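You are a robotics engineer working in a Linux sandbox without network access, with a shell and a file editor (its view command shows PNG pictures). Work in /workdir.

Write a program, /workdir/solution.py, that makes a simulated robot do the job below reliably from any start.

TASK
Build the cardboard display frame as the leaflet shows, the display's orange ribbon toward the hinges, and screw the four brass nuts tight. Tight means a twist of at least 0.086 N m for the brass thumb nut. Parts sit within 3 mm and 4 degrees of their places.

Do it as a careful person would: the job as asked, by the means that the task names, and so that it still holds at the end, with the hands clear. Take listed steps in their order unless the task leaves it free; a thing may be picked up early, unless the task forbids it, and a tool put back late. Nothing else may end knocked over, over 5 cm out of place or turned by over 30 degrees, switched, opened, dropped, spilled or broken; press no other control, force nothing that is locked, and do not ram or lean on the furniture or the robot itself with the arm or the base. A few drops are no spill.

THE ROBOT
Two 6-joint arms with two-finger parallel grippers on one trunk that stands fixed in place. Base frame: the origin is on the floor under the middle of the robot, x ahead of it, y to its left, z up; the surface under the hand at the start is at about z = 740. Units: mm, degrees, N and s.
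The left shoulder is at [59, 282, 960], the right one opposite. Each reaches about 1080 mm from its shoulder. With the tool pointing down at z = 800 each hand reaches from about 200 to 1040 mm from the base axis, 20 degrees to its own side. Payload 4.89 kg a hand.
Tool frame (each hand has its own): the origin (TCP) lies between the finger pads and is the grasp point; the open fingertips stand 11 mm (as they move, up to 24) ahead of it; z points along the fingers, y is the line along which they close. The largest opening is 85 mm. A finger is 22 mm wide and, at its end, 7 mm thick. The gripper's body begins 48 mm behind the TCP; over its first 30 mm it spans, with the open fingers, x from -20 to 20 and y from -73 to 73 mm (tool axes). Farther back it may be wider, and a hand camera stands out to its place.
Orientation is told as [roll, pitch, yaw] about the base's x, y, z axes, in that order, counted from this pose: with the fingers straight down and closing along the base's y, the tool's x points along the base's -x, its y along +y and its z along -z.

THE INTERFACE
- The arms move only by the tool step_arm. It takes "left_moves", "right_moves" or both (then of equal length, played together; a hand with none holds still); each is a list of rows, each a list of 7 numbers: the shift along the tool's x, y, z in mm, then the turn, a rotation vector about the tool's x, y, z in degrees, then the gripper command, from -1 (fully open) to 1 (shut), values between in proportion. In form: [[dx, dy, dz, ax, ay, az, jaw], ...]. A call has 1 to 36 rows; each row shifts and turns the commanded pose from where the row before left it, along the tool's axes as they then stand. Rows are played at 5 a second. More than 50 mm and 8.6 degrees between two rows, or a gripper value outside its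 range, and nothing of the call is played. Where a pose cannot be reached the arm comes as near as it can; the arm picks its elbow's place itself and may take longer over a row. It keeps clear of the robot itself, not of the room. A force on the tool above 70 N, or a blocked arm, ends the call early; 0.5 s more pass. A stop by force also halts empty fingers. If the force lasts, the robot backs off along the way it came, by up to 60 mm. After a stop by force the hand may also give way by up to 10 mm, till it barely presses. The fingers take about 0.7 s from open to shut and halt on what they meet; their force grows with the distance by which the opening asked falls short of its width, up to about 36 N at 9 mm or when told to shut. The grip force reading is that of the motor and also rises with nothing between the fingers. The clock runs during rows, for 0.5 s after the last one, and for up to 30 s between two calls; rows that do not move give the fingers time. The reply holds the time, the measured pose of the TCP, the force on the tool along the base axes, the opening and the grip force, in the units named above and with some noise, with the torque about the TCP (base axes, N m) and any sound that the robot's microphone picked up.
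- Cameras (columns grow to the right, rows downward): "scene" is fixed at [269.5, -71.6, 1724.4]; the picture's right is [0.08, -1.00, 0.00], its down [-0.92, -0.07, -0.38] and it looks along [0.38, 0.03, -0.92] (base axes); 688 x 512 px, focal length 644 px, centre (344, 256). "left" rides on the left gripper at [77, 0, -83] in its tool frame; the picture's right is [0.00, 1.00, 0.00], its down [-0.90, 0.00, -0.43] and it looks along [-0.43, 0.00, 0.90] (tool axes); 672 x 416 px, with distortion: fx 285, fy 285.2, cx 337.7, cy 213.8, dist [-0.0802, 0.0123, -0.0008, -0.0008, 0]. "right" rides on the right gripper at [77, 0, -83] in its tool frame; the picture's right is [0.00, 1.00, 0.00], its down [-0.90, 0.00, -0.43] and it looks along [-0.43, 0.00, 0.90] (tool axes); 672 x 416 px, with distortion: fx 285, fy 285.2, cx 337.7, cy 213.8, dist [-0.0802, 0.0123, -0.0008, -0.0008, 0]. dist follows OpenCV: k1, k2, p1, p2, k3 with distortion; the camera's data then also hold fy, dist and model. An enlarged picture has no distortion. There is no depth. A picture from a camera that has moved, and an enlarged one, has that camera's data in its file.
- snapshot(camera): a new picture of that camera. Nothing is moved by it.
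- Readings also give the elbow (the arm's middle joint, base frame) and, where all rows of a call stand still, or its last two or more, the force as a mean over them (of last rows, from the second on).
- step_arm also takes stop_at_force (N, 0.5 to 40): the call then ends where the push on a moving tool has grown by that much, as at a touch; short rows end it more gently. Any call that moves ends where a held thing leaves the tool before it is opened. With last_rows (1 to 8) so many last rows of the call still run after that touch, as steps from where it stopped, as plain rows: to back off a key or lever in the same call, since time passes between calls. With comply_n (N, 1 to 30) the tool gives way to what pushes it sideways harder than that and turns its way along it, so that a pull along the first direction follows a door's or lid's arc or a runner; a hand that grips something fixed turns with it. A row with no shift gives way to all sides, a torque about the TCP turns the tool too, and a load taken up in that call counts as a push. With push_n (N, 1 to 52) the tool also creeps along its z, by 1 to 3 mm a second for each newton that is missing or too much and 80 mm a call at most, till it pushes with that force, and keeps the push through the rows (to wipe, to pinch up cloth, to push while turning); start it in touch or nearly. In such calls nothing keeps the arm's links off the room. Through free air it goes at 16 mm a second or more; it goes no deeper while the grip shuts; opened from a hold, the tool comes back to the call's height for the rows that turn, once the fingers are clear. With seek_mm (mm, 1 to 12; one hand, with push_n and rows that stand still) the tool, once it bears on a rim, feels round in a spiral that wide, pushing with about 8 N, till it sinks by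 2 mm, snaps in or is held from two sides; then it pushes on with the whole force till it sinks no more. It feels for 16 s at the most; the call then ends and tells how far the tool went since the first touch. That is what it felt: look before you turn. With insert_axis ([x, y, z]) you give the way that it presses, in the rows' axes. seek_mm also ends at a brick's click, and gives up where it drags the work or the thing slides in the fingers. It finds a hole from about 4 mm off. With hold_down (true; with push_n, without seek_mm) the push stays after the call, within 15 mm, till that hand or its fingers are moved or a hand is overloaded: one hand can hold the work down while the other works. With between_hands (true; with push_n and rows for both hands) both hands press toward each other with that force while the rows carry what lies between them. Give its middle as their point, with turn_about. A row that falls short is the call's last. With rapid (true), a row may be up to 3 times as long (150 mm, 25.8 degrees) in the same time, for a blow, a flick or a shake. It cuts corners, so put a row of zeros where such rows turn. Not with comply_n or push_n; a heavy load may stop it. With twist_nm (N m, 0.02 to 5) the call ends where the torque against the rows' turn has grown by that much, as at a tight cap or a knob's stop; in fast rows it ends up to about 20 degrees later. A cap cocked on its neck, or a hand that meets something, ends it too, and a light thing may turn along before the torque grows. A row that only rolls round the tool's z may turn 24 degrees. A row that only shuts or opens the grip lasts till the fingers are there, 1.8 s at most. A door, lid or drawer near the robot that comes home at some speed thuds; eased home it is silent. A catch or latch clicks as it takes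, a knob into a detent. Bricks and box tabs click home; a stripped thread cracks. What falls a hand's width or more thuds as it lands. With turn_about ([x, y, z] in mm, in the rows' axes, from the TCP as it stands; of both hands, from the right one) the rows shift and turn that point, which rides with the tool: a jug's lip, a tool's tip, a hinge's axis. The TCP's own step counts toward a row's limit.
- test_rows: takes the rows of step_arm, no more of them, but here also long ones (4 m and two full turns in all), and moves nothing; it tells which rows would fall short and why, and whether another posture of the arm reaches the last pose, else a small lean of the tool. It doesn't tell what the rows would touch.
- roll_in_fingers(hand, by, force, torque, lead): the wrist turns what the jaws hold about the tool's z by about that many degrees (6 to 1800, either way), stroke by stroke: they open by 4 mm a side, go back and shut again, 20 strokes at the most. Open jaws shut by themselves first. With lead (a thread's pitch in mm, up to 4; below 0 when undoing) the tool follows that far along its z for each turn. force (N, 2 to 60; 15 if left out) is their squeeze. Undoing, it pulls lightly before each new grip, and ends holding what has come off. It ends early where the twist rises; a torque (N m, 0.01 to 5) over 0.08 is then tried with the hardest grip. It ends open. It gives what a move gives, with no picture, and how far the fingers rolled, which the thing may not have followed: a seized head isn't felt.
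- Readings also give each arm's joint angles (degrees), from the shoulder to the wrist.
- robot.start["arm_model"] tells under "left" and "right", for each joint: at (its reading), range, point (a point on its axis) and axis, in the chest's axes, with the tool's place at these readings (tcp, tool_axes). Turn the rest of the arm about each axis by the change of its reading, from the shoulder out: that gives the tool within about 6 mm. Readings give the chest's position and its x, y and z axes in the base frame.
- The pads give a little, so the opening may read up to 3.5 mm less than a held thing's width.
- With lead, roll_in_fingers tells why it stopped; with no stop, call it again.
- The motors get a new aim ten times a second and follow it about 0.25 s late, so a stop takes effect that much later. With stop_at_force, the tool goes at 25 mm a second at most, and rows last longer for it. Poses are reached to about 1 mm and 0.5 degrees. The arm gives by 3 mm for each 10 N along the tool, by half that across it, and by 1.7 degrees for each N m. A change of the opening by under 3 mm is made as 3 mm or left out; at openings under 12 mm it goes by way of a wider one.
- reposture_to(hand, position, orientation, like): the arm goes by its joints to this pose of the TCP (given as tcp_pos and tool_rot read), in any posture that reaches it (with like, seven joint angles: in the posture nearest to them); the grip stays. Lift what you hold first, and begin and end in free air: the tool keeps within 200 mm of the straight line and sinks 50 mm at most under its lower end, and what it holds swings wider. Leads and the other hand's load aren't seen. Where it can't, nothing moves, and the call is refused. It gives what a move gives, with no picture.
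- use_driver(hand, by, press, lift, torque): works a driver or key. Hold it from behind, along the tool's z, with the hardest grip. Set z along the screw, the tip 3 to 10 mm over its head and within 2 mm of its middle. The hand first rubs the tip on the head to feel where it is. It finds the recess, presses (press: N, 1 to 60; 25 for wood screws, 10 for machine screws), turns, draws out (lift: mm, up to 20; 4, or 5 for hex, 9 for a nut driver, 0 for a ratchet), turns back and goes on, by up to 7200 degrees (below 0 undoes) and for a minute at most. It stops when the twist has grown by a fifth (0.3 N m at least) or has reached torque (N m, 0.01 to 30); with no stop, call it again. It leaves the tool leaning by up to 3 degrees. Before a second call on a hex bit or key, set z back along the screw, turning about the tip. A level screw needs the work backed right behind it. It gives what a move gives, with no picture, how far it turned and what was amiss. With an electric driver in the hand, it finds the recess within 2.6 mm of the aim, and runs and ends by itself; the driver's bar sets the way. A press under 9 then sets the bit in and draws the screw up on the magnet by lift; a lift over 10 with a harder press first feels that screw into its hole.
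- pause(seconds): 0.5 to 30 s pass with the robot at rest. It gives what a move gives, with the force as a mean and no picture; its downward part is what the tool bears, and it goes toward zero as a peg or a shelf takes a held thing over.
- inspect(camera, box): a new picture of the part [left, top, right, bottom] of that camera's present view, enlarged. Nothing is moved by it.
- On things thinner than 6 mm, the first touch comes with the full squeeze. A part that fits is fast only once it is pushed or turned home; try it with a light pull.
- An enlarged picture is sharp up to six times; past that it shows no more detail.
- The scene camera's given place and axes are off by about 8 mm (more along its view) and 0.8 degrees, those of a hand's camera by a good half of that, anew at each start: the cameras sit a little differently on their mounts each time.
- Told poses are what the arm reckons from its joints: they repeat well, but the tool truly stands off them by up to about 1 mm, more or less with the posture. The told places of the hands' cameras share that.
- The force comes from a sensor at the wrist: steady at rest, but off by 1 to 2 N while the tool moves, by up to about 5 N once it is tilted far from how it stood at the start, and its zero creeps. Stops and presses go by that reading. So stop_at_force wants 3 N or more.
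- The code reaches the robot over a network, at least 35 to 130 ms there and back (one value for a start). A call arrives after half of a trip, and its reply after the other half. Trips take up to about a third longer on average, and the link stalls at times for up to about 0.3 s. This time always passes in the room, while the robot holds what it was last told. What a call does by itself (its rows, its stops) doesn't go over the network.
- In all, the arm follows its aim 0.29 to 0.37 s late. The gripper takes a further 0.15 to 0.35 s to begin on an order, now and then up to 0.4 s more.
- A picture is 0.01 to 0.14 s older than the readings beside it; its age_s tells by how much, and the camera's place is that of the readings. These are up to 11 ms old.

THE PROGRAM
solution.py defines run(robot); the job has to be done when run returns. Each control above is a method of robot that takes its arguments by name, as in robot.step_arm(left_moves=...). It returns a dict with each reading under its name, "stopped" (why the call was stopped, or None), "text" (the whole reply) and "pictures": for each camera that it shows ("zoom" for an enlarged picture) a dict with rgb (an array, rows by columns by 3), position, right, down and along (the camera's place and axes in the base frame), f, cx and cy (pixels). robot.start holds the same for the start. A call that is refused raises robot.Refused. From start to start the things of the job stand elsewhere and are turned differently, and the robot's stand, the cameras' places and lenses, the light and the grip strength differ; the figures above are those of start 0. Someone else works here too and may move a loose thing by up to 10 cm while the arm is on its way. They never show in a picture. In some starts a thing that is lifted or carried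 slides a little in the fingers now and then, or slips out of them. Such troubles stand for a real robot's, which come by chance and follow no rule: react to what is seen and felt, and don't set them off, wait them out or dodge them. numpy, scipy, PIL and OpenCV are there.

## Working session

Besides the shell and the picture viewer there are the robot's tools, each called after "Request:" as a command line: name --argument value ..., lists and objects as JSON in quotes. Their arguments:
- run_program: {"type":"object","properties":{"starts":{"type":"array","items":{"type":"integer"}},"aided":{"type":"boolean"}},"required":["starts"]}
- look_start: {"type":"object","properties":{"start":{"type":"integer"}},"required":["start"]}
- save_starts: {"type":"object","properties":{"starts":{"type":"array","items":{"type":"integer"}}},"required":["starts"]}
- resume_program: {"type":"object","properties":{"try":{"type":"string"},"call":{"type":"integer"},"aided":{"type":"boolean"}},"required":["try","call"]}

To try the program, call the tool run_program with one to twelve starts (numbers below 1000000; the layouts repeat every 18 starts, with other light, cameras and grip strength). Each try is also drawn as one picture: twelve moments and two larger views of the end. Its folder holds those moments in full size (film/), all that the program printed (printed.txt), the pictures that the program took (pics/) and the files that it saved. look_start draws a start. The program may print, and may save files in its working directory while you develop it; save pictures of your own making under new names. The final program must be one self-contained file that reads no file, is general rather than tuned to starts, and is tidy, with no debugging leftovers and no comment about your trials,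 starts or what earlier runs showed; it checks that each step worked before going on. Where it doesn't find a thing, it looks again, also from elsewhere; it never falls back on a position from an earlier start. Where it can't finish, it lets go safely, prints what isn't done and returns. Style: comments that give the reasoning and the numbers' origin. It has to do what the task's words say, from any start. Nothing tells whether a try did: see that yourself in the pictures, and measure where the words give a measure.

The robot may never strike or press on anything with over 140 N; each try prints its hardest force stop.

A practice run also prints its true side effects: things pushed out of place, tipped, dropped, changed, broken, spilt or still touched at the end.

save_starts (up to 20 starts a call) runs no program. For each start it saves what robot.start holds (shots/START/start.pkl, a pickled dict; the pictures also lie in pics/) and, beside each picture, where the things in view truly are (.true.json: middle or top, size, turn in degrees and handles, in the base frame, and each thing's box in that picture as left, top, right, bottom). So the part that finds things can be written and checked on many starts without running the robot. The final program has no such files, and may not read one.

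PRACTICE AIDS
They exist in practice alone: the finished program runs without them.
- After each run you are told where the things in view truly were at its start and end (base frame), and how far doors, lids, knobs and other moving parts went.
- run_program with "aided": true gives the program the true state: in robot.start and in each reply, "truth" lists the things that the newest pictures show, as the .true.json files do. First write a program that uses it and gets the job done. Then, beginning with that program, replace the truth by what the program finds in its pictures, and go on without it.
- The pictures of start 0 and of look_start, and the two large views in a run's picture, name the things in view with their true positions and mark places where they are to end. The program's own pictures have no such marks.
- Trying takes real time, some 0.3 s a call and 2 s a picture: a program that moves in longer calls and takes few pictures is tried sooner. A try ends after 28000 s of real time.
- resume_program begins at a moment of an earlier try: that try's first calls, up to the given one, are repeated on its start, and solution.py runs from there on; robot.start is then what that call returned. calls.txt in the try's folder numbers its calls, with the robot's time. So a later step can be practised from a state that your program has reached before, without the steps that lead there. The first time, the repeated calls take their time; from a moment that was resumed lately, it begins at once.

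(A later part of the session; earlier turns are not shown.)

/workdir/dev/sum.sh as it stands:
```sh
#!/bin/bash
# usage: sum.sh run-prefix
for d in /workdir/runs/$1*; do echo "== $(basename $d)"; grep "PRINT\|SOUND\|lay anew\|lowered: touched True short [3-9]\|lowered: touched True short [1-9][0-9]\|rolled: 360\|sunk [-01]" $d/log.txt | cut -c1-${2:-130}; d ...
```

Request:
run_program --starts '[216,218,219,220,221,222,223,224,226,227]'

```text
start 216: the program ran to its end; ended at 1061 s after 704 calls; force stops 0; side effects: none; picture: runs/036_start216/film.png
truly, at the start (base frame, mm): oak back plate middle [609.0, 59.0, 756.0], turned -46.0 degrees; brown spacer sheet middle [417.0, 120.0, 754.0], turned -43.0 degrees; brown spacer sheet middle [837.0, 38.0, 754.0], turned -41.0 degrees; white frame sheet middle [767.0, -47.0, 754.0], turned -42.0 degrees; white frame sheet middle [495.0, 198.0, 754.0], turned -44.0 degrees; green bezel sheet middle [651.0, 231.0, 751.0], turned -35.0 degrees; display panel middle [627.0, -181.0, 747.0], turned 171.0 degrees; brass thumb nut middle [540.0, 353.0, 746.0], turned 153.0 degrees; brass thumb nut middle [526.0, -104.0, 746.0], turned 105.0 degrees; brass thumb nut middle [669.0, -103.0, 746.0], turned -126.0 degrees; brass thumb nut middle [737.0, 123.0, 746.0], turned -85.0 degrees; sheet rest middle [495.0, 198.0, 746.0], turned -45.0 degrees; mailer left inner wall middle [839.0, -237.0, 741.0], turned to 0.0 degrees (shut 90.0, open 0.0); mailer left wall top middle [863.0, -262.0, 741.0], turned to 0.0 degrees (shut 90.0, open 0.0); peg strip middle [552.0, -7.0, 747.0], turned -45.0 degrees; mailer left front ear middle [833.0, -355.0, 741.0], turned to -0.0 degrees (shut 90.0,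 open 0.0)
truly, at the end (base frame, mm): oak back plate middle [610.0, 57.0, 756.0], turned -51.0 degrees; brown spacer sheet middle [604.0, 52.0, 752.0], turned -51.0 degrees; brown spacer sheet middle [604.0, 52.0, 749.0], turned -51.0 degrees; white frame sheet middle [605.0, 52.0, 759.0], turned -51.0 degrees; white frame sheet middle [605.0, 52.0, 756.0], turned -51.0 degrees; green bezel sheet middle [605.0, 52.0, 763.0], turned -51.0 degrees; display panel middle [604.0, 52.0, 754.0], turned -52.0 degrees; brass thumb nut middle [671.0, 18.0, 771.0], turned 154.0 degrees; brass thumb nut middle [586.0, 124.0, 771.0], turned -128.0 degrees; brass thumb nut middle [537.0, 85.0, 771.0], turned -35.0 degrees; brass thumb nut middle [623.0, -21.0, 771.0], turned 18.0 degrees; sheet rest middle [495.0, 198.0, 746.0], turned -45.0 degrees; door lever middle [644.0, 731.0, 1021.0], turned to -0.0 degrees (shut 0.0, open 40.0)
truly, parts that move: mailer left inner wall turns from 90 (shut) to 0 (open) degrees: 0 at the start, 0 to 0 on the way, 0 at the end; mailer left wall top turns from 90 (shut) to 0 (open) degrees: 0 at the start, 0 to 0 on the way, 0 at the end; mailer left front ear turns from 90 (shut) to 0 (open) degrees: -0 at the start, -0 to -0 on the way, -0 at the end; mailer left outer wall turns from 90 (shut) to 0 (open) degrees: -0 at the start, -0 to -0 on the way, -0 at the end; door lever turns from 0 (shut) to 40 (open) degrees: -0 at the start, -0 to -0 on the way, -0 at the end
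The frame is built and its four nuts are tight.

start 218: the program ran to its end; ended at 1077 s after 687 calls; force stops 0; side effects: none; picture: runs/036_start218/film.png
truly, at the start (base frame, mm): oak back plate middle [665.0, -120.0, 756.0], turned -43.0 degrees; brown spacer sheet middle [461.0, -44.0, 754.0], turned -47.0 degrees; brown spacer sheet middle [849.0, -206.0, 754.0], turned -41.0 degrees; white frame sheet middle [778.0, -291.0, 754.0], turned -42.0 degrees; white frame sheet middle [544.0, 28.0, 754.0], turned -48.0 degrees; green bezel sheet middle [627.0, 101.0, 754.0], turned -48.0 degrees; display panel middle [749.0, -6.0, 747.0], turned -19.0 degrees; brass thumb nut middle [634.0, -223.0, 754.0], turned 126.0 degrees; brass thumb nut middle [636.0, -323.0, 746.0], turned -16.0 degrees; brass thumb nut middle [651.0, -287.0, 746.0], turned -31.0 degrees; brass thumb nut middle [491.0, -187.0, 746.0], turned -136.0 degrees; sheet rest middle [544.0, 28.0, 746.0], turned -49.0 degrees; peg strip middle [575.0, -185.0, 747.0], turned -40.0 degrees; frame leaflet middle [886.0, 104.0, 873.0], turned -47.0 degrees; sheet rest middle [814.0, -248.0, 746.0], turned -40.0 degrees
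truly, at the end (base frame, mm): oak back plate middle [662.0, -122.0, 756.0], turned -45.0 degrees; brown spacer sheet middle [656.0, -128.0, 749.0], turned -45.0 degrees; brown spacer sheet middle [656.0, -128.0, 752.0], turned -45.0 degrees; white frame sheet middle [656.0, -127.0, 756.0], turned -45.0 degrees; white frame sheet middle [656.0, -127.0, 759.0], turned -45.0 degrees; green bezel sheet middle [657.0, -127.0, 763.0], turned -45.0 degrees; display panel middle [656.0, -127.0, 754.0], turned -45.0 degrees; brass thumb nut middle [587.0, -101.0, 771.0], turned -92.0 degrees; brass thumb nut middle [683.0, -198.0, 771.0], turned 92.0 degrees; brass thumb nut middle [631.0, -58.0, 771.0], turned 88.0 degrees; brass thumb nut middle [727.0, -154.0, 771.0], turned -48.0 degrees; door middle [475.0, 758.0, 999.0], turned to 0.0 degrees (shut 0.0, open 100.0); peg strip middle [575.0, -185.0, 747.0], turned -40.0 degrees
truly, parts that move: door turns from 0 (shut) to 100 (open) degrees: 0 at the start, 0 to 0 on the way, 0 at the end; mailer left inner wall turns from 90 (shut) to 0 (open) degrees: 0 at the start, 0 to 0 on the way, 0 at the end; mailer left wall top turns from 90 (shut) to 0 (open) degrees: 0 at the start, 0 to 0 on the way, 0 at the end
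The frame is built and its four nuts are tight.

start 219: the program ran to its end; ended at 1146 s after 713 calls; force stops 0; side effects: none; picture: runs/036_start219/film.png
truly, at the start (base frame, mm): oak back plate middle [721.0, 32.0, 756.0], turned -43.0 degrees; brown spacer sheet middle [523.0, 85.0, 754.0], turned -44.0 degrees; brown spacer sheet middle [902.0, -60.0, 754.0], turned -46.0 degrees; white frame sheet middle [824.0, -138.0, 754.0], turned -47.0 degrees; white frame sheet middle [601.0, 163.0, 754.0], turned -44.0 degrees; green bezel sheet middle [679.0, 240.0, 754.0], turned -45.0 degrees; display panel middle [797.0, 112.0, 747.0], turned -43.0 degrees; brass thumb nut middle [624.0, -90.0, 746.0], turned -107.0 degrees; brass thumb nut middle [921.0, 59.0, 746.0], turned -93.0 degrees; brass thumb nut middle [697.0, -148.0, 746.0], turned 146.0 degrees; brass thumb nut middle [678.0, -188.0, 746.0], turned -58.0 degrees; peg strip middle [658.0, -42.0, 747.0], turned -45.0 degrees; sheet rest middle [863.0, -99.0, 746.0], turned -45.0 degrees; sheet rest middle [601.0, 163.0, 746.0], turned -45.0 degrees; mailer left inner wall middle [945.0, -273.0, 741.0], turned to 0.0 degrees (shut 90.0, open 0.0); mailer left wall top middle [969.0, -297.0, 741.0], turned to 0.0 degrees (shut 90.0, open 0.0)
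truly, at the end (base frame, mm): oak back plate middle [722.0, 32.0, 756.0], turned -48.0 degrees; brown spacer sheet middle [717.0, 27.0, 752.0], turned -48.0 degrees; brown spacer sheet middle [716.0, 26.0, 749.0], turned -48.0 degrees; white frame sheet middle [716.0, 26.0, 759.0], turned -48.0 degrees; white frame sheet middle [716.0, 26.0, 756.0], turned -48.0 degrees; green bezel sheet middle [716.0, 26.0, 763.0], turned -47.0 degrees; display panel middle [716.0, 27.0, 754.0], turned -47.0 degrees; brass thumb nut middle [785.0, -3.0, 771.0], turned 55.0 degrees; brass thumb nut middle [739.0, -45.0, 771.0], turned -10.0 degrees; brass thumb nut middle [647.0, 56.0, 771.0], turned -89.0 degrees; brass thumb nut middle [693.0, 97.0, 771.0], turned 111.0 degrees; sheet rest middle [601.0, 163.0, 746.0], turned -45.0 degrees
truly, parts that move: mailer left inner wall turns from 90 (shut) to 0 (open) degrees: 0 at the start, 0 to 0 on the way, 0 at the end; mailer left wall top turns from 90 (shut) to 0 (open) degrees: 0 at the start, 0 to 0 on the way, 0 at the end; mailer left front ear turns from 90 (shut) to 0 (open) degrees: -0 at the start, -0 to -0 on the way, -0 at the end
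The frame is built and its four nuts are tight.

start 220: the program ran to its end; ended at 1085 s after 742 calls; force stops 0; side effects: none; picture: runs/036_start220/film.png
truly, at the start (base frame, mm): oak back plate middle [628.0, -64.0, 756.0], turned -44.0 degrees; brown spacer sheet middle [426.0, -8.0, 754.0], turned -47.0 degrees; brown spacer sheet middle [837.0, -128.0, 754.0], turned -41.0 degrees; white frame sheet middle [766.0, -211.0, 754.0], turned -42.0 degrees; white frame sheet middle [509.0, 65.0, 754.0], turned -47.0 degrees; green bezel sheet middle [591.0, 138.0, 754.0], turned -48.0 degrees; display panel middle [725.0, 6.0, 747.0], turned -54.0 degrees; brass thumb nut middle [479.0, -165.0, 746.0], turned -100.0 degrees; brass thumb nut middle [394.0, -105.0, 746.0], turned -57.0 degrees; brass thumb nut middle [712.0, -272.0, 746.0], turned -60.0 degrees; brass thumb nut middle [624.0, -311.0, 746.0], turned -87.0 degrees; frame leaflet middle [826.0, 136.0, 873.0], turned -46.0 degrees; sheet rest middle [509.0, 65.0, 746.0], turned -48.0 degrees; peg strip middle [552.0, -148.0, 747.0], turned -45.0 degrees; mailer left inner wall middle [839.0, -379.0, 741.0], turned to 0.0 degrees (shut 90.0, open 0.0); sheet rest middle [801.0, -170.0, 746.0], turned -40.0 degrees
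truly, at the end (base frame, mm): oak back plate middle [629.0, -65.0, 756.0], turned -46.0 degrees; brown spacer sheet middle [623.0, -70.0, 752.0], turned -47.0 degrees; brown spacer sheet middle [623.0, -70.0, 749.0], turned -46.0 degrees; white frame sheet middle [623.0, -70.0, 756.0], turned -47.0 degrees; white frame sheet middle [623.0, -70.0, 759.0], turned -47.0 degrees; green bezel sheet middle [623.0, -70.0, 763.0], turned -47.0 degrees; display panel middle [623.0, -70.0, 754.0], turned -46.0 degrees; brass thumb nut middle [553.0, -42.0, 771.0], turned 4.0 degrees; brass thumb nut middle [598.0, 0.0, 771.0], turned 36.0 degrees; brass thumb nut middle [692.0, -98.0, 771.0], turned 105.0 degrees; brass thumb nut middle [647.0, -141.0, 771.0], turned 40.0 degrees; door middle [440.0, 793.0, 999.0], turned to 0.0 degrees (shut 0.0, open 100.0); peg strip middle [552.0, -148.0, 747.0], turned -45.0 degrees
truly, parts that move: mailer left inner wall turns from 90 (shut) to 0 (open) degrees: 0 at the start, 0 to 0 on the way, 0 at the end; door turns from 0 (shut) to 100 (open) degrees: 0 at the start, 0 to 0 on the way, 0 at the end; mailer left wall top turns from 90 (shut) to 0 (open) degrees: 0 at the start, 0 to 0 on the way, 0 at the end
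The frame is built and its four nuts are tight.

start 221: the program ran to its end; ended at 1579 s after 1130 calls; force stops 0; side effects: none; picture: runs/036_start221/film.png
truly, at the start (base frame, mm): oak back plate middle [661.0, 52.0, 756.0], turned -45.0 degrees; brown spacer sheet middle [453.0, 85.0, 754.0], turned -44.0 degrees; brown spacer sheet middle [831.0, -60.0, 754.0], turned -46.0 degrees; white frame sheet middle [753.0, -138.0, 754.0], turned -47.0 degrees; white frame sheet middle [530.0, 163.0, 754.0], turned -44.0 degrees; green bezel sheet middle [608.0, 240.0, 754.0], turned -45.0 degrees; display panel middle [753.0, 109.0, 747.0], turned -36.0 degrees; brass thumb nut middle [369.0, 75.0, 746.0], turned -40.0 degrees; brass thumb nut middle [663.0, -208.0, 746.0], turned -57.0 degrees; brass thumb nut middle [633.0, -114.0, 748.0], turned -98.0 degrees; brass thumb nut middle [914.0, -43.0, 746.0], turned -109.0 degrees; sheet rest middle [530.0, 163.0, 746.0], turned -45.0 degrees; mailer left inner wall middle [874.0, -273.0, 741.0], turned to 0.0 degrees (shut 90.0, open 0.0); mailer left front ear middle [869.0, -390.0, 741.0], turned to -0.0 degrees (shut 90.0, open 0.0); sheet rest middle [792.0, -99.0, 746.0], turned -45.0 degrees; frame leaflet middle [889.0, 249.0, 873.0], turned -43.0 degrees
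truly, at the end (base frame, mm): oak back plate middle [661.0, 52.0, 756.0], turned -45.0 degrees; brown spacer sheet middle [655.0, 47.0, 749.0], turned -46.0 degrees; brown spacer sheet middle [655.0, 47.0, 752.0], turned -46.0 degrees; white frame sheet middle [655.0, 47.0, 759.0], turned -46.0 degrees; white frame sheet middle [656.0, 47.0, 756.0], turned -46.0 degrees; green bezel sheet middle [655.0, 47.0, 763.0], turned -46.0 degrees; display panel middle [655.0, 48.0, 754.0], turned -46.0 degrees; brass thumb nut middle [681.0, -23.0, 771.0], turned 30.0 degrees; brass thumb nut middle [586.0, 73.0, 771.0], turned 81.0 degrees; brass thumb nut middle [725.0, 20.0, 771.0], turned 36.0 degrees; brass thumb nut middle [630.0, 117.0, 771.0], turned -2.0 degrees; sheet rest middle [530.0, 163.0, 746.0], turned -45.0 degrees
truly, parts that move: mailer left inner wall turns from 90 (shut) to 0 (open) degrees: 0 at the start, 0 to 0 on the way, 0 at the end; mailer left front ear turns from 90 (shut) to 0 (open) degrees: -0 at the start, -0 to -0 on the way, -0 at the end; mailer left wall top turns from 90 (shut) to 0 (open) degrees: 0 at the start, 0 to 0 on the way, 0 at the end; mailer left lid wing turns from 90 (shut) to 0 (open) degrees: 0 at the start, 0 to 0 on the way, 0 at the end
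The frame is built and its four nuts are tight.

start 222: the program ran to its end; ended at 1048 s after 687 calls; force stops 0; side effects: none; picture: runs/036_start222/film.png
truly, at the start (base frame, mm): oak back plate middle [701.0, -11.0, 756.0], turned -52.0 degrees; brown spacer sheet middle [495.0, 46.0, 754.0], turned -42.0 degrees; brown spacer sheet middle [852.0, -108.0, 754.0], turned -45.0 degrees; white frame sheet middle [775.0, -187.0, 754.0], turned -46.0 degrees; white frame sheet middle [570.0, 126.0, 754.0], turned -42.0 degrees; green bezel sheet middle [646.0, 206.0, 754.0], turned -43.0 degrees; display panel middle [803.0, 79.0, 747.0], turned 147.0 degrees; brass thumb nut middle [646.0, -202.0, 746.0], turned -19.0 degrees; brass thumb nut middle [537.0, -65.0, 746.0], turned 35.0 degrees; brass thumb nut middle [565.0, -87.0, 746.0], turned -83.0 degrees; brass thumb nut middle [521.0, -111.0, 746.0], turned 3.0 degrees; frame leaflet middle [900.0, 221.0, 873.0], turned -48.0 degrees; sheet rest middle [570.0, 126.0, 746.0], turned -43.0 degrees; sheet rest middle [814.0, -148.0, 746.0], turned -44.0 degrees; peg strip middle [622.0, -78.0, 747.0], turned -45.0 degrees; mailer left inner wall middle [909.0, -308.0, 741.0], turned to 0.0 degrees (shut 90.0, open 0.0)
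truly, at the end (base frame, mm): oak back plate middle [701.0, -11.0, 756.0], turned -53.0 degrees; brown spacer sheet middle [694.0, -15.0, 749.0], turned -53.0 degrees; brown spacer sheet middle [694.0, -15.0, 752.0], turned -53.0 degrees; white frame sheet middle [694.0, -15.0, 759.0], turned -53.0 degrees; white frame sheet middle [695.0, -15.0, 756.0], turned -53.0 degrees; green bezel sheet middle [695.0, -15.0, 763.0], turned -53.0 degrees; display panel middle [694.0, -15.0, 754.0], turned -53.0 degrees; brass thumb nut middle [678.0, 58.0, 771.0], turned 78.0 degrees; brass thumb nut middle [760.0, -51.0, 771.0], turned 60.0 degrees; brass thumb nut middle [629.0, 20.0, 771.0], turned 31.0 degrees; brass thumb nut middle [711.0, -88.0, 771.0], turned -170.0 degrees; door middle [511.0, 864.0, 999.0], turned to 0.0 degrees (shut 0.0, open 100.0)
truly, parts that move: mailer left inner wall turns from 90 (shut) to 0 (open) degrees: 0 at the start, 0 to 0 on the way, 0 at the end; mailer left front ear turns from 90 (shut) to 0 (open) degrees: -0 at the start, -0 to -0 on the way, -0 at the end; mailer left wall top turns from 90 (shut) to 0 (open) degrees: 0 at the start, 0 to 0 on the way, 0 at the end; door turns from 0 (shut) to 100 (open) degrees: 0 at the start, 0 to 0 on the way, 0 at the end
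The frame is built and its four nuts are tight.

start 223: the program ran to its end; ended at 1274 s after 843 calls; force stops 0; side effects: none; picture: runs/036_start223/film.png
truly, at the start (base frame, mm): oak back plate middle [730.0, 33.0, 756.0], turned -37.0 degrees; brown spacer sheet middle [516.0, 92.0, 754.0], turned -44.0 degrees; brown spacer sheet middle [930.0, -32.0, 754.0], turned -48.0 degrees; white frame sheet middle [849.0, -107.0, 754.0], turned -49.0 degrees; white frame sheet middle [595.0, 169.0, 754.0], turned -44.0 degrees; green bezel sheet middle [673.0, 246.0, 754.0], turned -45.0 degrees; display panel middle [811.0, 139.0, 747.0], turned -37.0 degrees; brass thumb nut middle [654.0, -118.0, 746.0], turned -140.0 degrees; brass thumb nut middle [711.0, -154.0, 746.0], turned -45.0 degrees; brass thumb nut middle [547.0, -44.0, 746.0], turned -76.0 degrees; brass thumb nut middle [581.0, -72.0, 746.0], turned 152.0 degrees; sheet rest middle [595.0, 169.0, 746.0], turned -45.0 degrees; peg strip middle [658.0, -42.0, 747.0], turned -45.0 degrees; mailer left inner wall middle [945.0, -273.0, 741.0], turned to 0.0 degrees (shut 90.0, open 0.0); mailer left front ear middle [939.0, -390.0, 741.0], turned to -0.0 degrees (shut 90.0, open 0.0); mailer left wall top middle [969.0, -297.0, 741.0], turned to 0.0 degrees (shut 90.0, open 0.0)
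truly, at the end (base frame, mm): oak back plate middle [731.0, 35.0, 756.0], turned -39.0 degrees; brown spacer sheet middle [726.0, 29.0, 749.0], turned -39.0 degrees; brown spacer sheet middle [726.0, 29.0, 752.0], turned -39.0 degrees; white frame sheet middle [726.0, 29.0, 759.0], turned -39.0 degrees; white frame sheet middle [726.0, 29.0, 756.0], turned -39.0 degrees; green bezel sheet middle [726.0, 29.0, 763.0], turned -39.0 degrees; display panel middle [726.0, 29.0, 754.0], turned -39.0 degrees; brass thumb nut middle [653.0, 48.0, 771.0], turned 53.0 degrees; brass thumb nut middle [798.0, 9.0, 771.0], turned 91.0 degrees; brass thumb nut middle [759.0, -39.0, 771.0], turned 16.0 degrees; brass thumb nut middle [693.0, 96.0, 771.0], turned -114.0 degrees; sheet rest middle [597.0, 170.0, 746.0], turned -45.0 degrees
truly, parts that move: mailer left inner wall turns from 90 (shut) to 0 (open) degrees: 0 at the start, 0 to 0 on the way, 0 at the end; mailer left front ear turns from 90 (shut) to 0 (open) degrees: -0 at the start, -0 to -0 on the way, -0 at the end; mailer left wall top turns from 90 (shut) to 0 (open) degrees: 0 at the start, 0 to 0 on the way, 0 at the end; mailer left outer wall turns from 90 (shut) to 0 (open) degrees: -0 at the start, -0 to -0 on the way, -0 at the end
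The white frame lies amiss on the stack.
The frame is built and its four nuts are tight.

start 224: the program ran to its end; ended at 1026 s after 663 calls; force stops 0; side effects: none; picture: runs/036_start224/film.png
truly, at the start (base frame, mm): oak back plate middle [660.0, -40.0, 756.0], turned -45.0 degrees; brown spacer sheet middle [447.0, 16.0, 754.0], turned -49.0 degrees; brown spacer sheet middle [853.0, -95.0, 754.0], turned -46.0 degrees; white frame sheet middle [776.0, -173.0, 754.0], turned -47.0 degrees; white frame sheet middle [532.0, 86.0, 754.0], turned -49.0 degrees; green bezel sheet middle [617.0, 156.0, 754.0], turned -50.0 degrees; display panel middle [735.0, 24.0, 747.0], turned -39.0 degrees; brass thumb nut middle [674.0, -177.0, 746.0], turned 77.0 degrees; brass thumb nut middle [600.0, -216.0, 746.0], turned 9.0 degrees; brass thumb nut middle [590.0, -85.0, 746.0], turned 120.0 degrees; brass thumb nut middle [487.0, -112.0, 746.0], turned -148.0 degrees; sheet rest middle [532.0, 86.0, 746.0], turned -50.0 degrees; peg strip middle [587.0, -113.0, 747.0], turned -45.0 degrees; mailer left inner wall middle [874.0, -344.0, 741.0], turned to 0.0 degrees (shut 90.0, open 0.0); mailer left front ear middle [869.0, -461.0, 741.0], turned to -0.0 degrees (shut 90.0, open 0.0); mailer left wall top middle [898.0, -368.0, 741.0], turned to 0.0 degrees (shut 90.0, open 0.0)
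truly, at the end (base frame, mm): oak back plate middle [660.0, -40.0, 756.0], turned -46.0 degrees; brown spacer sheet middle [655.0, -46.0, 752.0], turned -45.0 degrees; brown spacer sheet middle [654.0, -46.0, 749.0], turned -46.0 degrees; white frame sheet middle [655.0, -46.0, 759.0], turned -46.0 degrees; white frame sheet middle [655.0, -46.0, 756.0], turned -46.0 degrees; green bezel sheet middle [655.0, -46.0, 763.0], turned -46.0 degrees; display panel middle [655.0, -46.0, 754.0], turned -45.0 degrees; brass thumb nut middle [629.0, 24.0, 771.0], turned -78.0 degrees; brass thumb nut middle [585.0, -19.0, 771.0], turned 111.0 degrees; brass thumb nut middle [724.0, -73.0, 771.0], turned -134.0 degrees; brass thumb nut middle [680.0, -116.0, 771.0], turned -115.0 degrees; door middle [475.0, 829.0, 999.0], turned to 0.0 degrees (shut 0.0, open 100.0)
truly, parts that move: mailer left inner wall turns from 90 (shut) to 0 (open) degrees: 0 at the start, 0 to 0 on the way, 0 at the end; mailer left front ear turns from 90 (shut) to 0 (open) degrees: -0 at the start, -0 to -0 on the way, -0 at the end; mailer left wall top turns from 90 (shut) to 0 (open) degrees: 0 at the start, 0 to 0 on the way, 0 at the end; door turns from 0 (shut) to 100 (open) degrees: 0 at the start, 0 to 0 on the way, 0 at the end
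The frame is built and its four nuts are tight.

start 226: the program ran to its end; ended at 1052 s after 701 calls; force stops 0; side effects: none; picture: runs/036_start226/film.png
truly, at the start (base frame, mm): oak back plate middle [730.0, 30.0, 756.0], turned -45.0 degrees; brown spacer sheet middle [539.0, 88.0, 754.0], turned -44.0 degrees; brown spacer sheet middle [890.0, -83.0, 754.0], turned -52.0 degrees; white frame sheet middle [804.0, -152.0, 754.0], turned -53.0 degrees; white frame sheet middle [617.0, 166.0, 754.0], turned -44.0 degrees; green bezel sheet middle [746.0, 186.0, 754.0], turned 145.0 degrees; display panel middle [806.0, 106.0, 747.0], turned -42.0 degrees; brass thumb nut middle [910.0, 45.0, 746.0], turned -15.0 degrees; brass thumb nut middle [564.0, -30.0, 746.0], turned -43.0 degrees; brass thumb nut middle [617.0, -108.0, 746.0], turned 40.0 degrees; brass thumb nut middle [601.0, -64.0, 746.0], turned 83.0 degrees; sheet rest middle [617.0, 166.0, 746.0], turned -45.0 degrees; peg strip middle [658.0, -42.0, 747.0], turned -45.0 degrees; frame leaflet middle [1008.0, 216.0, 873.0], turned -43.0 degrees
truly, at the end (base frame, mm): oak back plate middle [731.0, 30.0, 756.0], turned -46.0 degrees; brown spacer sheet middle [726.0, 25.0, 752.0], turned -46.0 degrees; brown spacer sheet middle [726.0, 25.0, 749.0], turned -46.0 degrees; white frame sheet middle [726.0, 25.0, 759.0], turned -46.0 degrees; white frame sheet middle [726.0, 25.0, 756.0], turned -46.0 degrees; green bezel sheet middle [726.0, 25.0, 763.0], turned 134.0 degrees; display panel middle [726.0, 25.0, 754.0], turned -46.0 degrees; brass thumb nut middle [751.0, -46.0, 771.0], turned 71.0 degrees; brass thumb nut middle [701.0, 95.0, 771.0],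 turned 52.0 degrees; brass thumb nut middle [795.0, -3.0, 771.0], turned 143.0 degrees; brass thumb nut middle [656.0, 52.0, 771.0], turned 175.0 degrees; sheet rest middle [617.0, 166.0, 746.0], turned -45.0 degrees
truly, parts that move: mailer left inner wall turns from 90 (shut) to 0 (open) degrees: 0 at the start, 0 to 0 on the way, 0 at the end; mailer left wall top turns from 90 (shut) to 0 (open) degrees: 0 at the start, 0 to 0 on the way, 0 at the end
The frame is built and its four nuts are tight.

start 227: the program ran to its end; ended at 1151 s after 805 calls; force stops 0; side effects: none; picture: runs/036_start227/film.png
truly, at the start (base frame, mm): oak back plate middle [645.0, 102.0, 756.0], turned -41.0 degrees; brown spacer sheet middle [434.0, 147.0, 754.0], turned -44.0 degrees; brown spacer sheet middle [840.0, 10.0, 754.0], turned -44.0 degrees; white frame sheet middle [765.0, -70.0, 754.0], turned -45.0 degrees; white frame sheet middle [512.0, 224.0, 754.0], turned -45.0 degrees; green bezel sheet middle [702.0, 231.0, 755.0], turned -51.0 degrees; display panel middle [735.0, 177.0, 747.0], turned -42.0 degrees; brass thumb nut middle [645.0, 330.0, 746.0], turned 32.0 degrees; brass thumb nut middle [840.0, 143.0, 746.0], turned -45.0 degrees; brass thumb nut middle [582.0, -11.0, 754.0], turned 100.0 degrees; brass thumb nut middle [685.0, -107.0, 746.0], turned 40.0 degrees; peg strip middle [543.0, 5.0, 747.0], turned -29.0 degrees; frame leaflet middle [888.0, 309.0, 873.0], turned -52.0 degrees; sheet rest middle [512.0, 224.0, 746.0], turned -46.0 degrees; sheet rest middle [802.0, -30.0, 746.0], turned -43.0 degrees
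truly, at the end (base frame, mm): oak back plate middle [652.0, 101.0, 756.0], turned -48.0 degrees; brown spacer sheet middle [647.0, 95.0, 749.0], turned -49.0 degrees; brown spacer sheet middle [647.0, 95.0, 752.0], turned -49.0 degrees; white frame sheet middle [647.0, 96.0, 756.0], turned -49.0 degrees; white frame sheet middle [647.0, 95.0, 759.0], turned -49.0 degrees; green bezel sheet middle [647.0, 95.0, 763.0], turned -49.0 degrees; display panel middle [647.0, 95.0, 754.0], turned -49.0 degrees; brass thumb nut middle [715.0, 66.0, 771.0], turned 109.0 degrees; brass thumb nut middle [669.0, 24.0, 771.0], turned 42.0 degrees; brass thumb nut middle [624.0, 167.0, 771.0], turned 136.0 degrees; brass thumb nut middle [578.0, 126.0, 771.0], turned 174.0 degrees; sheet rest middle [512.0, 224.0, 746.0], turned -46.0 degrees
truly, parts that move: mailer left inner wall turns from 90 (shut) to 0 (open) degrees: 0 at the start, 0 to 0 on the way, 0 at the end; mailer left wall top turns from 90 (shut) to 0 (open) degrees: 0 at the start, 0 to 0 on the way, 0 at the end
The display is not to be seen; it may lie under another part.
The frame is built and its four nuts are tight.
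```

```bash
cd /workdir; bash dev/sum.sh 036 | head -150; ls
```

```text
== 036_start216
119/35    lowered: touched True short 17.0 entered 2.3 [[-0.6, 0.54], [-0.35, 0.54], [-0.6, 0.05], [-0.35, 0.05]]
494/162 PRINT Noticed: the nut is no longer where it was seen.
1061/233 PRINT The frame is built and its four nuts are tight.
== 036_start218
373/135 PRINT Noticed: the nut is no longer where it was seen.
537/179    on stud 0 touched True sunk -1.87 [ 0.18 -0.01] [ 0.2 -0.4  1.2]
1076/231 PRINT The frame is built and its four nuts are tight.
== 036_start219
373/136    lay anew [801.74  95.58 769.31] yaw -90.00 tilt 165.00 nut [801.74  91.04 748.66] yaw -0.02 tilt 0.77
528/169    lay anew [579.56 -42.34 769.03] yaw -135.00 tilt 180.00 nut [577.52 -44.2  748.4 ] yaw 0.22 tilt 4.04
1146/231 PRINT The frame is built and its four nuts are tight.
== 036_start220
154/50 PRINT Noticed: stopped in row 11 (left hand): the held thing left the tool; the commanded pose is now the measured one.
241/83    lowered: touched True short 6.1 entered 20.4 [[0.87, -0.13], [1.01, -0.13], [0.87, -0.47], [1.01, -0.47]]
451/161 PRINT Noticed: no nut lies where one seemed to be.
472/174 PRINT Noticed: no nut lies where one seemed to be.
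1085/257 PRINT The frame is built and its four nuts are tight.
== 036_start221
180/76 PRINT Noticed: the stack does not show where and as it should.
236/103 PRINT Noticed: the stack does not show where and as it should.
290/130 PRINT Noticed: the stack does not show where and as it should.
347/157 PRINT Noticed: the stack does not show where and as it should.
402/184 PRINT Noticed: the stack does not show where and as it should.
457/211 PRINT Noticed: the stack does not show where and as it should.
512/238 PRINT Noticed: the stack does not show where and as it should.
873/367    lay anew [793.24 -92.25 770.54] yaw -135.00 tilt 175.00 nut [794.38 -91.15 748.67] yaw 0.02 tilt 2.36
1009/395 PRINT Noticed: no nut lies where one seemed to be.
1047/413    lay anew [534.16 -66.21 768.53] yaw -64.78 tilt 140.00 nut [537.98 -73.97 748.92] yaw -7.89 tilt 4.35
1578/463 PRINT The frame is built and its four nuts are tight.
== 036_start222
1048/222 PRINT The frame is built and its four nuts are tight.
== 036_start223
112/31 PRINT Noticed: the left hand did not get to [737.  18. 817.] (stopped in row 7 (left hand): the held thing left the tool; t
283/86    lowered: touched True short 6.1 entered 20.4 [[1.0, -0.54], [0.65, -0.54], [0.99, 0.32], [0.65, 0.32]]
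367/115 PRINT Noticed: the right hand did not get to [737.  18. 817.] (stopped in row 11 (right hand): the held thing left the too
377/118 PRINT The white frame lies amiss on the stack.
506/170 PRINT Noticed: stopped in row 4 (right hand): the held thing left the tool; the commanded pose is now the measured one.
708/219 PRINT Noticed: no nut lies where one seemed to be.
732/232 PRINT Noticed: no nut lies where one seemed to be.
756/245 PRINT Noticed: no nut lies where one seemed to be.
1274/304 PRINT The frame is built and its four nuts are tight.
== 036_start224
1026/213 PRINT The frame is built and its four nuts are tight.
== 036_start226
557/173    lay anew [796.61  93.29 768.58] yaw 165.00 tilt 175.00 nut [798.27  92.9  748.27] yaw 0.14 tilt 2.19
1052/223 PRINT The frame is built and its four nuts are tight.
== 036_start227
206/88 PRINT The display is not to be seen; it may lie under another part.
277/109 PRINT Noticed: the display is no longer where it was seen.
346/131    lowered: touched True short 5.0 entered 21.5 [[0.52, -0.02], [0.82, -0.02], [0.51, -0.76], [0.81, -0.76]]
654/233 PRINT Noticed: no nut lies where one seemed to be.
1150/292 PRINT The frame is built and its four nuts are tight.
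dev
log.txt
pics
runs
shots
solution.py
src
src_old
start0
view
```

```bash
cd /workdir; ls runs | tail -15; ls runs/036_start221; head -120 runs/036_start221/log.txt | cut -c1-220
```

```text
033_start107
033_start199
033_start207
034_start207
035_start207
036_start216
036_start218
036_start219
036_start220
036_start221
036_start222
036_start223
036_start224
036_start226
036_start227
calls.txt
film
film.png
log.txt
pics
poses.txt
printed.txt
replies.pkl
solution.py
state.pkl
4/9 overview plate [652.51  64.   745.1 ] yaw -44.98 tilt 0.06
4/9 survey {'brown spacer': [], 'display': [array([751., 128.])], 'white frame': [], 'green bezel': [array([606., 258.])]}
27/21 overview plate None
27/21 survey {'brown spacer': [array([455.,  82.])], 'display': [array([751., 128.])], 'white frame': [array([534., 159.]), array([ 757., -144.])], 'green bezel': [array([606., 258.])]}
62/29 calibrated left brown spacer 8 [ 0.57 -2.6  -1.16] [0.   0.25 0.06] [452.62  85.03 756.03] yaw 136.40 tilt 0.05 [(202, 0.09), (201, 0.07), (180, 0.03), (197, 0.1), (177, 0.04), (202, 0.07), (202, 0.08), (197, 0.09)
100/37 calibrated right white frame 8 [ 0.57  1.08 -2.95] [ 0.22  0.13 -0.58] [ 753.13 -137.62  755.79] yaw 133.07 tilt 0.06 [(228, 0.09), (228, 0.03), (222, 0.06), (223, 0.05), (228, 0.1), (228, 0.06), (228, 0.09), (228
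108/38    outline shares [np.float64(0.26), np.float64(0.92)]
108/40    joint [655.98  45.95 745.92] yaw -45.02 tilt 0.01 share 0.76
108/40 plate left [655.59  46.47 745.92] yaw -45.01 tilt 0.00 share 0.76
112/41 sighted brown spacer [452.5   84.97 755.49] yaw 136.38 tilt 0.30
115/42       follow share 0.95
115/42    over left [452.34  85.12 755.74] yaw 136.41 tilt 0.13 grasp [-0.    0.    5.73] yaw -0.00 tilt 180.00
124/43       follow share 0.86
124/43    held [-0.18 -0.02  5.6 ] yaw 0.15 tilt 179.59 w 78.1 18.5 sharp-rough [0. 0. 0.] [0. 0. 0.]
129/44    near studs [-0.04  0.41 -0.  ] share 0.88
131/45       follow share 0.80
131/47    held [-0.11 -0.06  5.66] yaw 0.15 tilt 179.63 w 78.1 18.4 sharp-rough [0.02 0.02 0.08] [ 0.04 -0.09 -0.01]
137/47    hover [[-0.85, -0.15], [-0.79, -0.15], [-0.85, -0.27], [-0.79, -0.27]]
139/47    lowered: touched False short 0.2 entered 20.5 [[-1.13, -0.14], [-1.07, -0.14], [-1.13, -0.26], [-1.07, -0.26]]
145/50    outline shares [np.float64(0.84), np.float64(0.87)]
145/52    joint [656.07  46.41 747.46] yaw -45.01 tilt 0.02 share 0.78
145/52 plate left [655.84  46.54 747.46] yaw -44.99 tilt 0.01 share 0.78
145/52 check brown spacer [[0.32, 0.26, -0.29], [0.41, 0.26, -0.35], [0.32, 0.08, -0.06], [0.41, 0.08, -0.12]] True
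150/61 overview plate [652.77  63.54 745.25] yaw -45.22 tilt 0.06
150/61 survey {'brown spacer': [], 'display': [array([751., 128.])], 'white frame': [], 'green bezel': [array([606., 258.])]}
171/73 overview plate [476.88 289.65 732.14] yaw -135.00 tilt 0.02
171/73 survey {'brown spacer': [], 'display': [array([751., 128.])], 'white frame': [array([531., 162.]), array([ 755., -140.])], 'green bezel': [array([606., 258.])]}
171/73 overview plate None
171/73 survey {'brown spacer': [array([835., -62.]), array([656.,  46.])], 'display': [array([751., 128.])], 'white frame': [array([531., 162.]), array([ 755., -140.])], 'green bezel': [array([606., 258.])]}
180/74    outline shares [np.float64(0.36)]
180/76    joint [476.59 295.63 745.59] yaw -134.84 tilt 0.00 share 0.08
180/76 plate left [476.69 296.2  745.59] yaw -135.13 tilt 0.00 share 0.08
180/76 PRINT Noticed: the stack does not show where and as it should.
180/76 TROUBLE in bring
200/79 check: absent brown spacer
206/88 overview plate [652.73  63.53 745.49] yaw -45.24 tilt 0.06
206/88 survey {'brown spacer': [], 'display': [array([751., 128.])], 'white frame': [], 'green bezel': [array([606., 258.])]}
228/100 overview plate [476.77 289.7  732.53] yaw -134.81 tilt 0.05
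228/100 survey {'brown spacer': [], 'display': [array([751., 128.])], 'white frame': [array([531., 162.]), array([ 755., -141.])], 'green bezel': [array([606., 258.])]}
228/100 overview plate None
228/100 survey {'brown spacer': [array([834., -62.]), array([656.,  46.])], 'display': [array([751., 128.])], 'white frame': [array([531., 162.]), array([ 755., -141.])], 'green bezel': [array([606., 258.])]}
236/101    outline shares [np.float64(0.36)]
236/103    joint [473.83 292.9  745.35] yaw -135.13 tilt 0.00 share 0.07
236/103 plate left [473.6  292.83 745.35] yaw -135.15 tilt 0.00 share 0.07
236/103 PRINT Noticed: the stack does not show where and as it should.
236/103 TROUBLE in bring
256/106 check: absent brown spacer
262/115 overview plate [652.75  63.53 745.41] yaw -45.21 tilt 0.06
262/115 survey {'brown spacer': [], 'display': [array([751., 128.])], 'white frame': [], 'green bezel': [array([606., 258.])]}
282/127 overview plate [475.34 289.64 734.52] yaw -135.13 tilt 0.01
282/127 survey {'brown spacer': [], 'display': [array([751., 128.])], 'white frame': [array([531., 162.]), array([ 755., -141.])], 'green bezel': [array([606., 258.])]}
282/127 overview plate None
282/127 survey {'brown spacer': [array([834., -62.]), array([656.,  46.])], 'display': [array([751., 128.])], 'white frame': [array([531., 162.]), array([ 755., -141.])], 'green bezel': [array([606., 258.])]}
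290/128    outline shares [np.float64(0.37)]
290/130    joint [475.74 295.5  745.84] yaw -134.95 tilt 0.00 share 0.05
290/130 plate left [475.82 295.8  745.84] yaw -135.10 tilt 0.00 share 0.05
290/130 PRINT Noticed: the stack does not show where and as it should.
290/130 TROUBLE in bring
311/133 check: absent brown spacer
316/142 overview plate [652.74  63.52 745.57] yaw -45.19 tilt 0.07
316/142 survey {'brown spacer': [], 'display': [array([751., 128.])], 'white frame': [], 'green bezel': [array([606., 258.])]}
339/154 overview plate [476.44 289.69 733.21] yaw -134.88 tilt 0.04
339/154 survey {'brown spacer': [], 'display': [array([751., 128.])], 'white frame': [array([531., 162.]), array([ 755., -141.])], 'green bezel': [array([606., 258.])]}
339/154 overview plate None
339/154 survey {'brown spacer': [array([834., -61.]), array([657.,  46.])], 'display': [array([751., 128.])], 'white frame': [array([531., 162.]), array([ 755., -141.])], 'green bezel': [array([606., 258.])]}
347/155    outline shares [np.float64(0.35)]
347/157    joint [474.48 293.38 745.51] yaw -134.92 tilt 0.00 share 0.06
347/157 plate left [474.51 293.84 745.51] yaw -135.12 tilt 0.00 share 0.06
347/157 PRINT Noticed: the stack does not show where and as it should.
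347/157 TROUBLE in bring
367/160 check: absent brown spacer
373/169 overview plate [652.75  63.53 745.4 ] yaw -45.18 tilt 0.06
373/169 survey {'brown spacer': [], 'display': [array([751., 128.])], 'white frame': [], 'green bezel': [array([606., 258.])]}
394/181 overview plate [474.41 289.91 736.68] yaw -135.13 tilt 0.01
394/181 survey {'brown spacer': [], 'display': [array([751., 128.])], 'white frame': [array([531., 162.]), array([ 755., -141.])], 'green bezel': [array([606., 258.])]}
394/181 overview plate None
394/181 survey {'brown spacer': [array([834., -62.]), array([656.,  46.])], 'display': [array([751., 128.])], 'white frame': [array([531., 162.]), array([ 755., -141.])], 'green bezel': [array([606., 258.])]}
402/182    outline shares [np.float64(0.36)]
402/184    joint [474.98 292.53 746.53] yaw -136.77 tilt 0.00 share 0.08
402/184 plate left [475.04 292.55 746.53] yaw -136.80 tilt 0.00 share 0.08
402/184 PRINT Noticed: the stack does not show where and as it should.
402/184 TROUBLE in bring
422/187 check: absent brown spacer
428/196 overview plate [652.73  63.52 745.62] yaw -45.27 tilt 0.06
428/196 survey {'brown spacer': [], 'display': [array([751., 128.])], 'white frame': [], 'green bezel': [array([606., 258.])]}
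450/208 overview plate [474.11 290.   737.33] yaw -135.09 tilt 0.01
450/208 survey {'brown spacer': [], 'display': [array([751., 128.])], 'white frame': [array([531., 162.]), array([ 755., -142.])], 'green bezel': [array([606., 258.])]}
450/208 overview plate None
450/208 survey {'brown spacer': [array([834., -62.]), array([656.,  46.])], 'display': [array([751., 128.])], 'white frame': [array([531., 162.]), array([ 755., -142.])], 'green bezel': [array([606., 258.])]}
457/209    outline shares [np.float64(0.37)]
457/211    joint [474.68 292.63 746.81] yaw -136.77 tilt 0.00 share 0.08
457/211 plate left [474.6  292.55 746.81] yaw -136.77 tilt 0.00 share 0.08
457/211 PRINT Noticed: the stack does not show where and as it should.
457/211 TROUBLE in bring
478/214 check: absent brown spacer
483/223 overview plate [652.77  63.54 745.27] yaw -45.18 tilt 0.06
483/223 survey {'brown spacer': [], 'display': [array([751., 128.])], 'white frame': [], 'green bezel': [array([606., 258.])]}
505/235 overview plate [477.22 289.77 731.73] yaw -134.98 tilt 0.02
505/235 survey {'brown spacer': [], 'display': [array([751., 128.])], 'white frame': [array([531., 162.]), array([ 755., -141.])], 'green bezel': [array([606., 258.])]}
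505/235 overview plate None
505/235 survey {'brown spacer': [array([834., -62.]), array([656.,  46.])], 'display': [array([751., 128.])], 'white frame': [array([531., 162.]), array([ 755., -141.])], 'green bezel': [array([606., 258.])]}
512/236    outline shares [np.float64(0.37)]
512/238    joint [476.33 295.56 745.63] yaw -135.03 tilt 0.00 share 0.07
512/238 plate left [476.52 296.   745.63] yaw -135.14 tilt 0.00 share 0.07
512/238 PRINT Noticed: the stack does not show where and as it should.
512/238 TROUBLE in bring
532/241 check: absent brown spacer
537/250 overview plate [652.76  63.54 745.39] yaw -45.24 tilt 0.06
537/250 survey {'brown spacer': [], 'display': [array([751., 128.])], 'white frame': [], 'green bezel': [array([606., 258.])]}
557/262 overview plate None
557/262 survey {'brown spacer': [], 'display': [array([751., 128.])], 'white frame': [array([531., 162.]), array([ 755., -142.])], 'green bezel': [array([606., 258.])]}
557/262 overview plate [654.42  45.98 749.7 ] yaw -44.98 tilt 0.21
557/262 survey {'brown spacer': [array([834., -62.])], 'display': [array([751., 128.])], 'white frame': [array([531., 162.]), array([ 755., -142.])], 'green bezel': [array([606., 258.])]}
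567/263    outline shares [np.float64(0.33), np.float64(0.85)]
567/265    joint [655.92  46.43 747.06] yaw -44.88 tilt 0.01 share 0.73
567/265 plate right [655.64  46.56 747.06] yaw -44.81 tilt 0.00 share 0.73
570/266 sighted brown spacer [831.06 -59.86 755.6 ] yaw 134.05 tilt 0.21
573/267       follow share 0.96
573/267    over right [830.92 -60.01 755.81] yaw 134.08 tilt 0.10 grasp [-0.    0.    5.73] yaw -0.00 tilt 180.00
583/268       follow share 0.79
```

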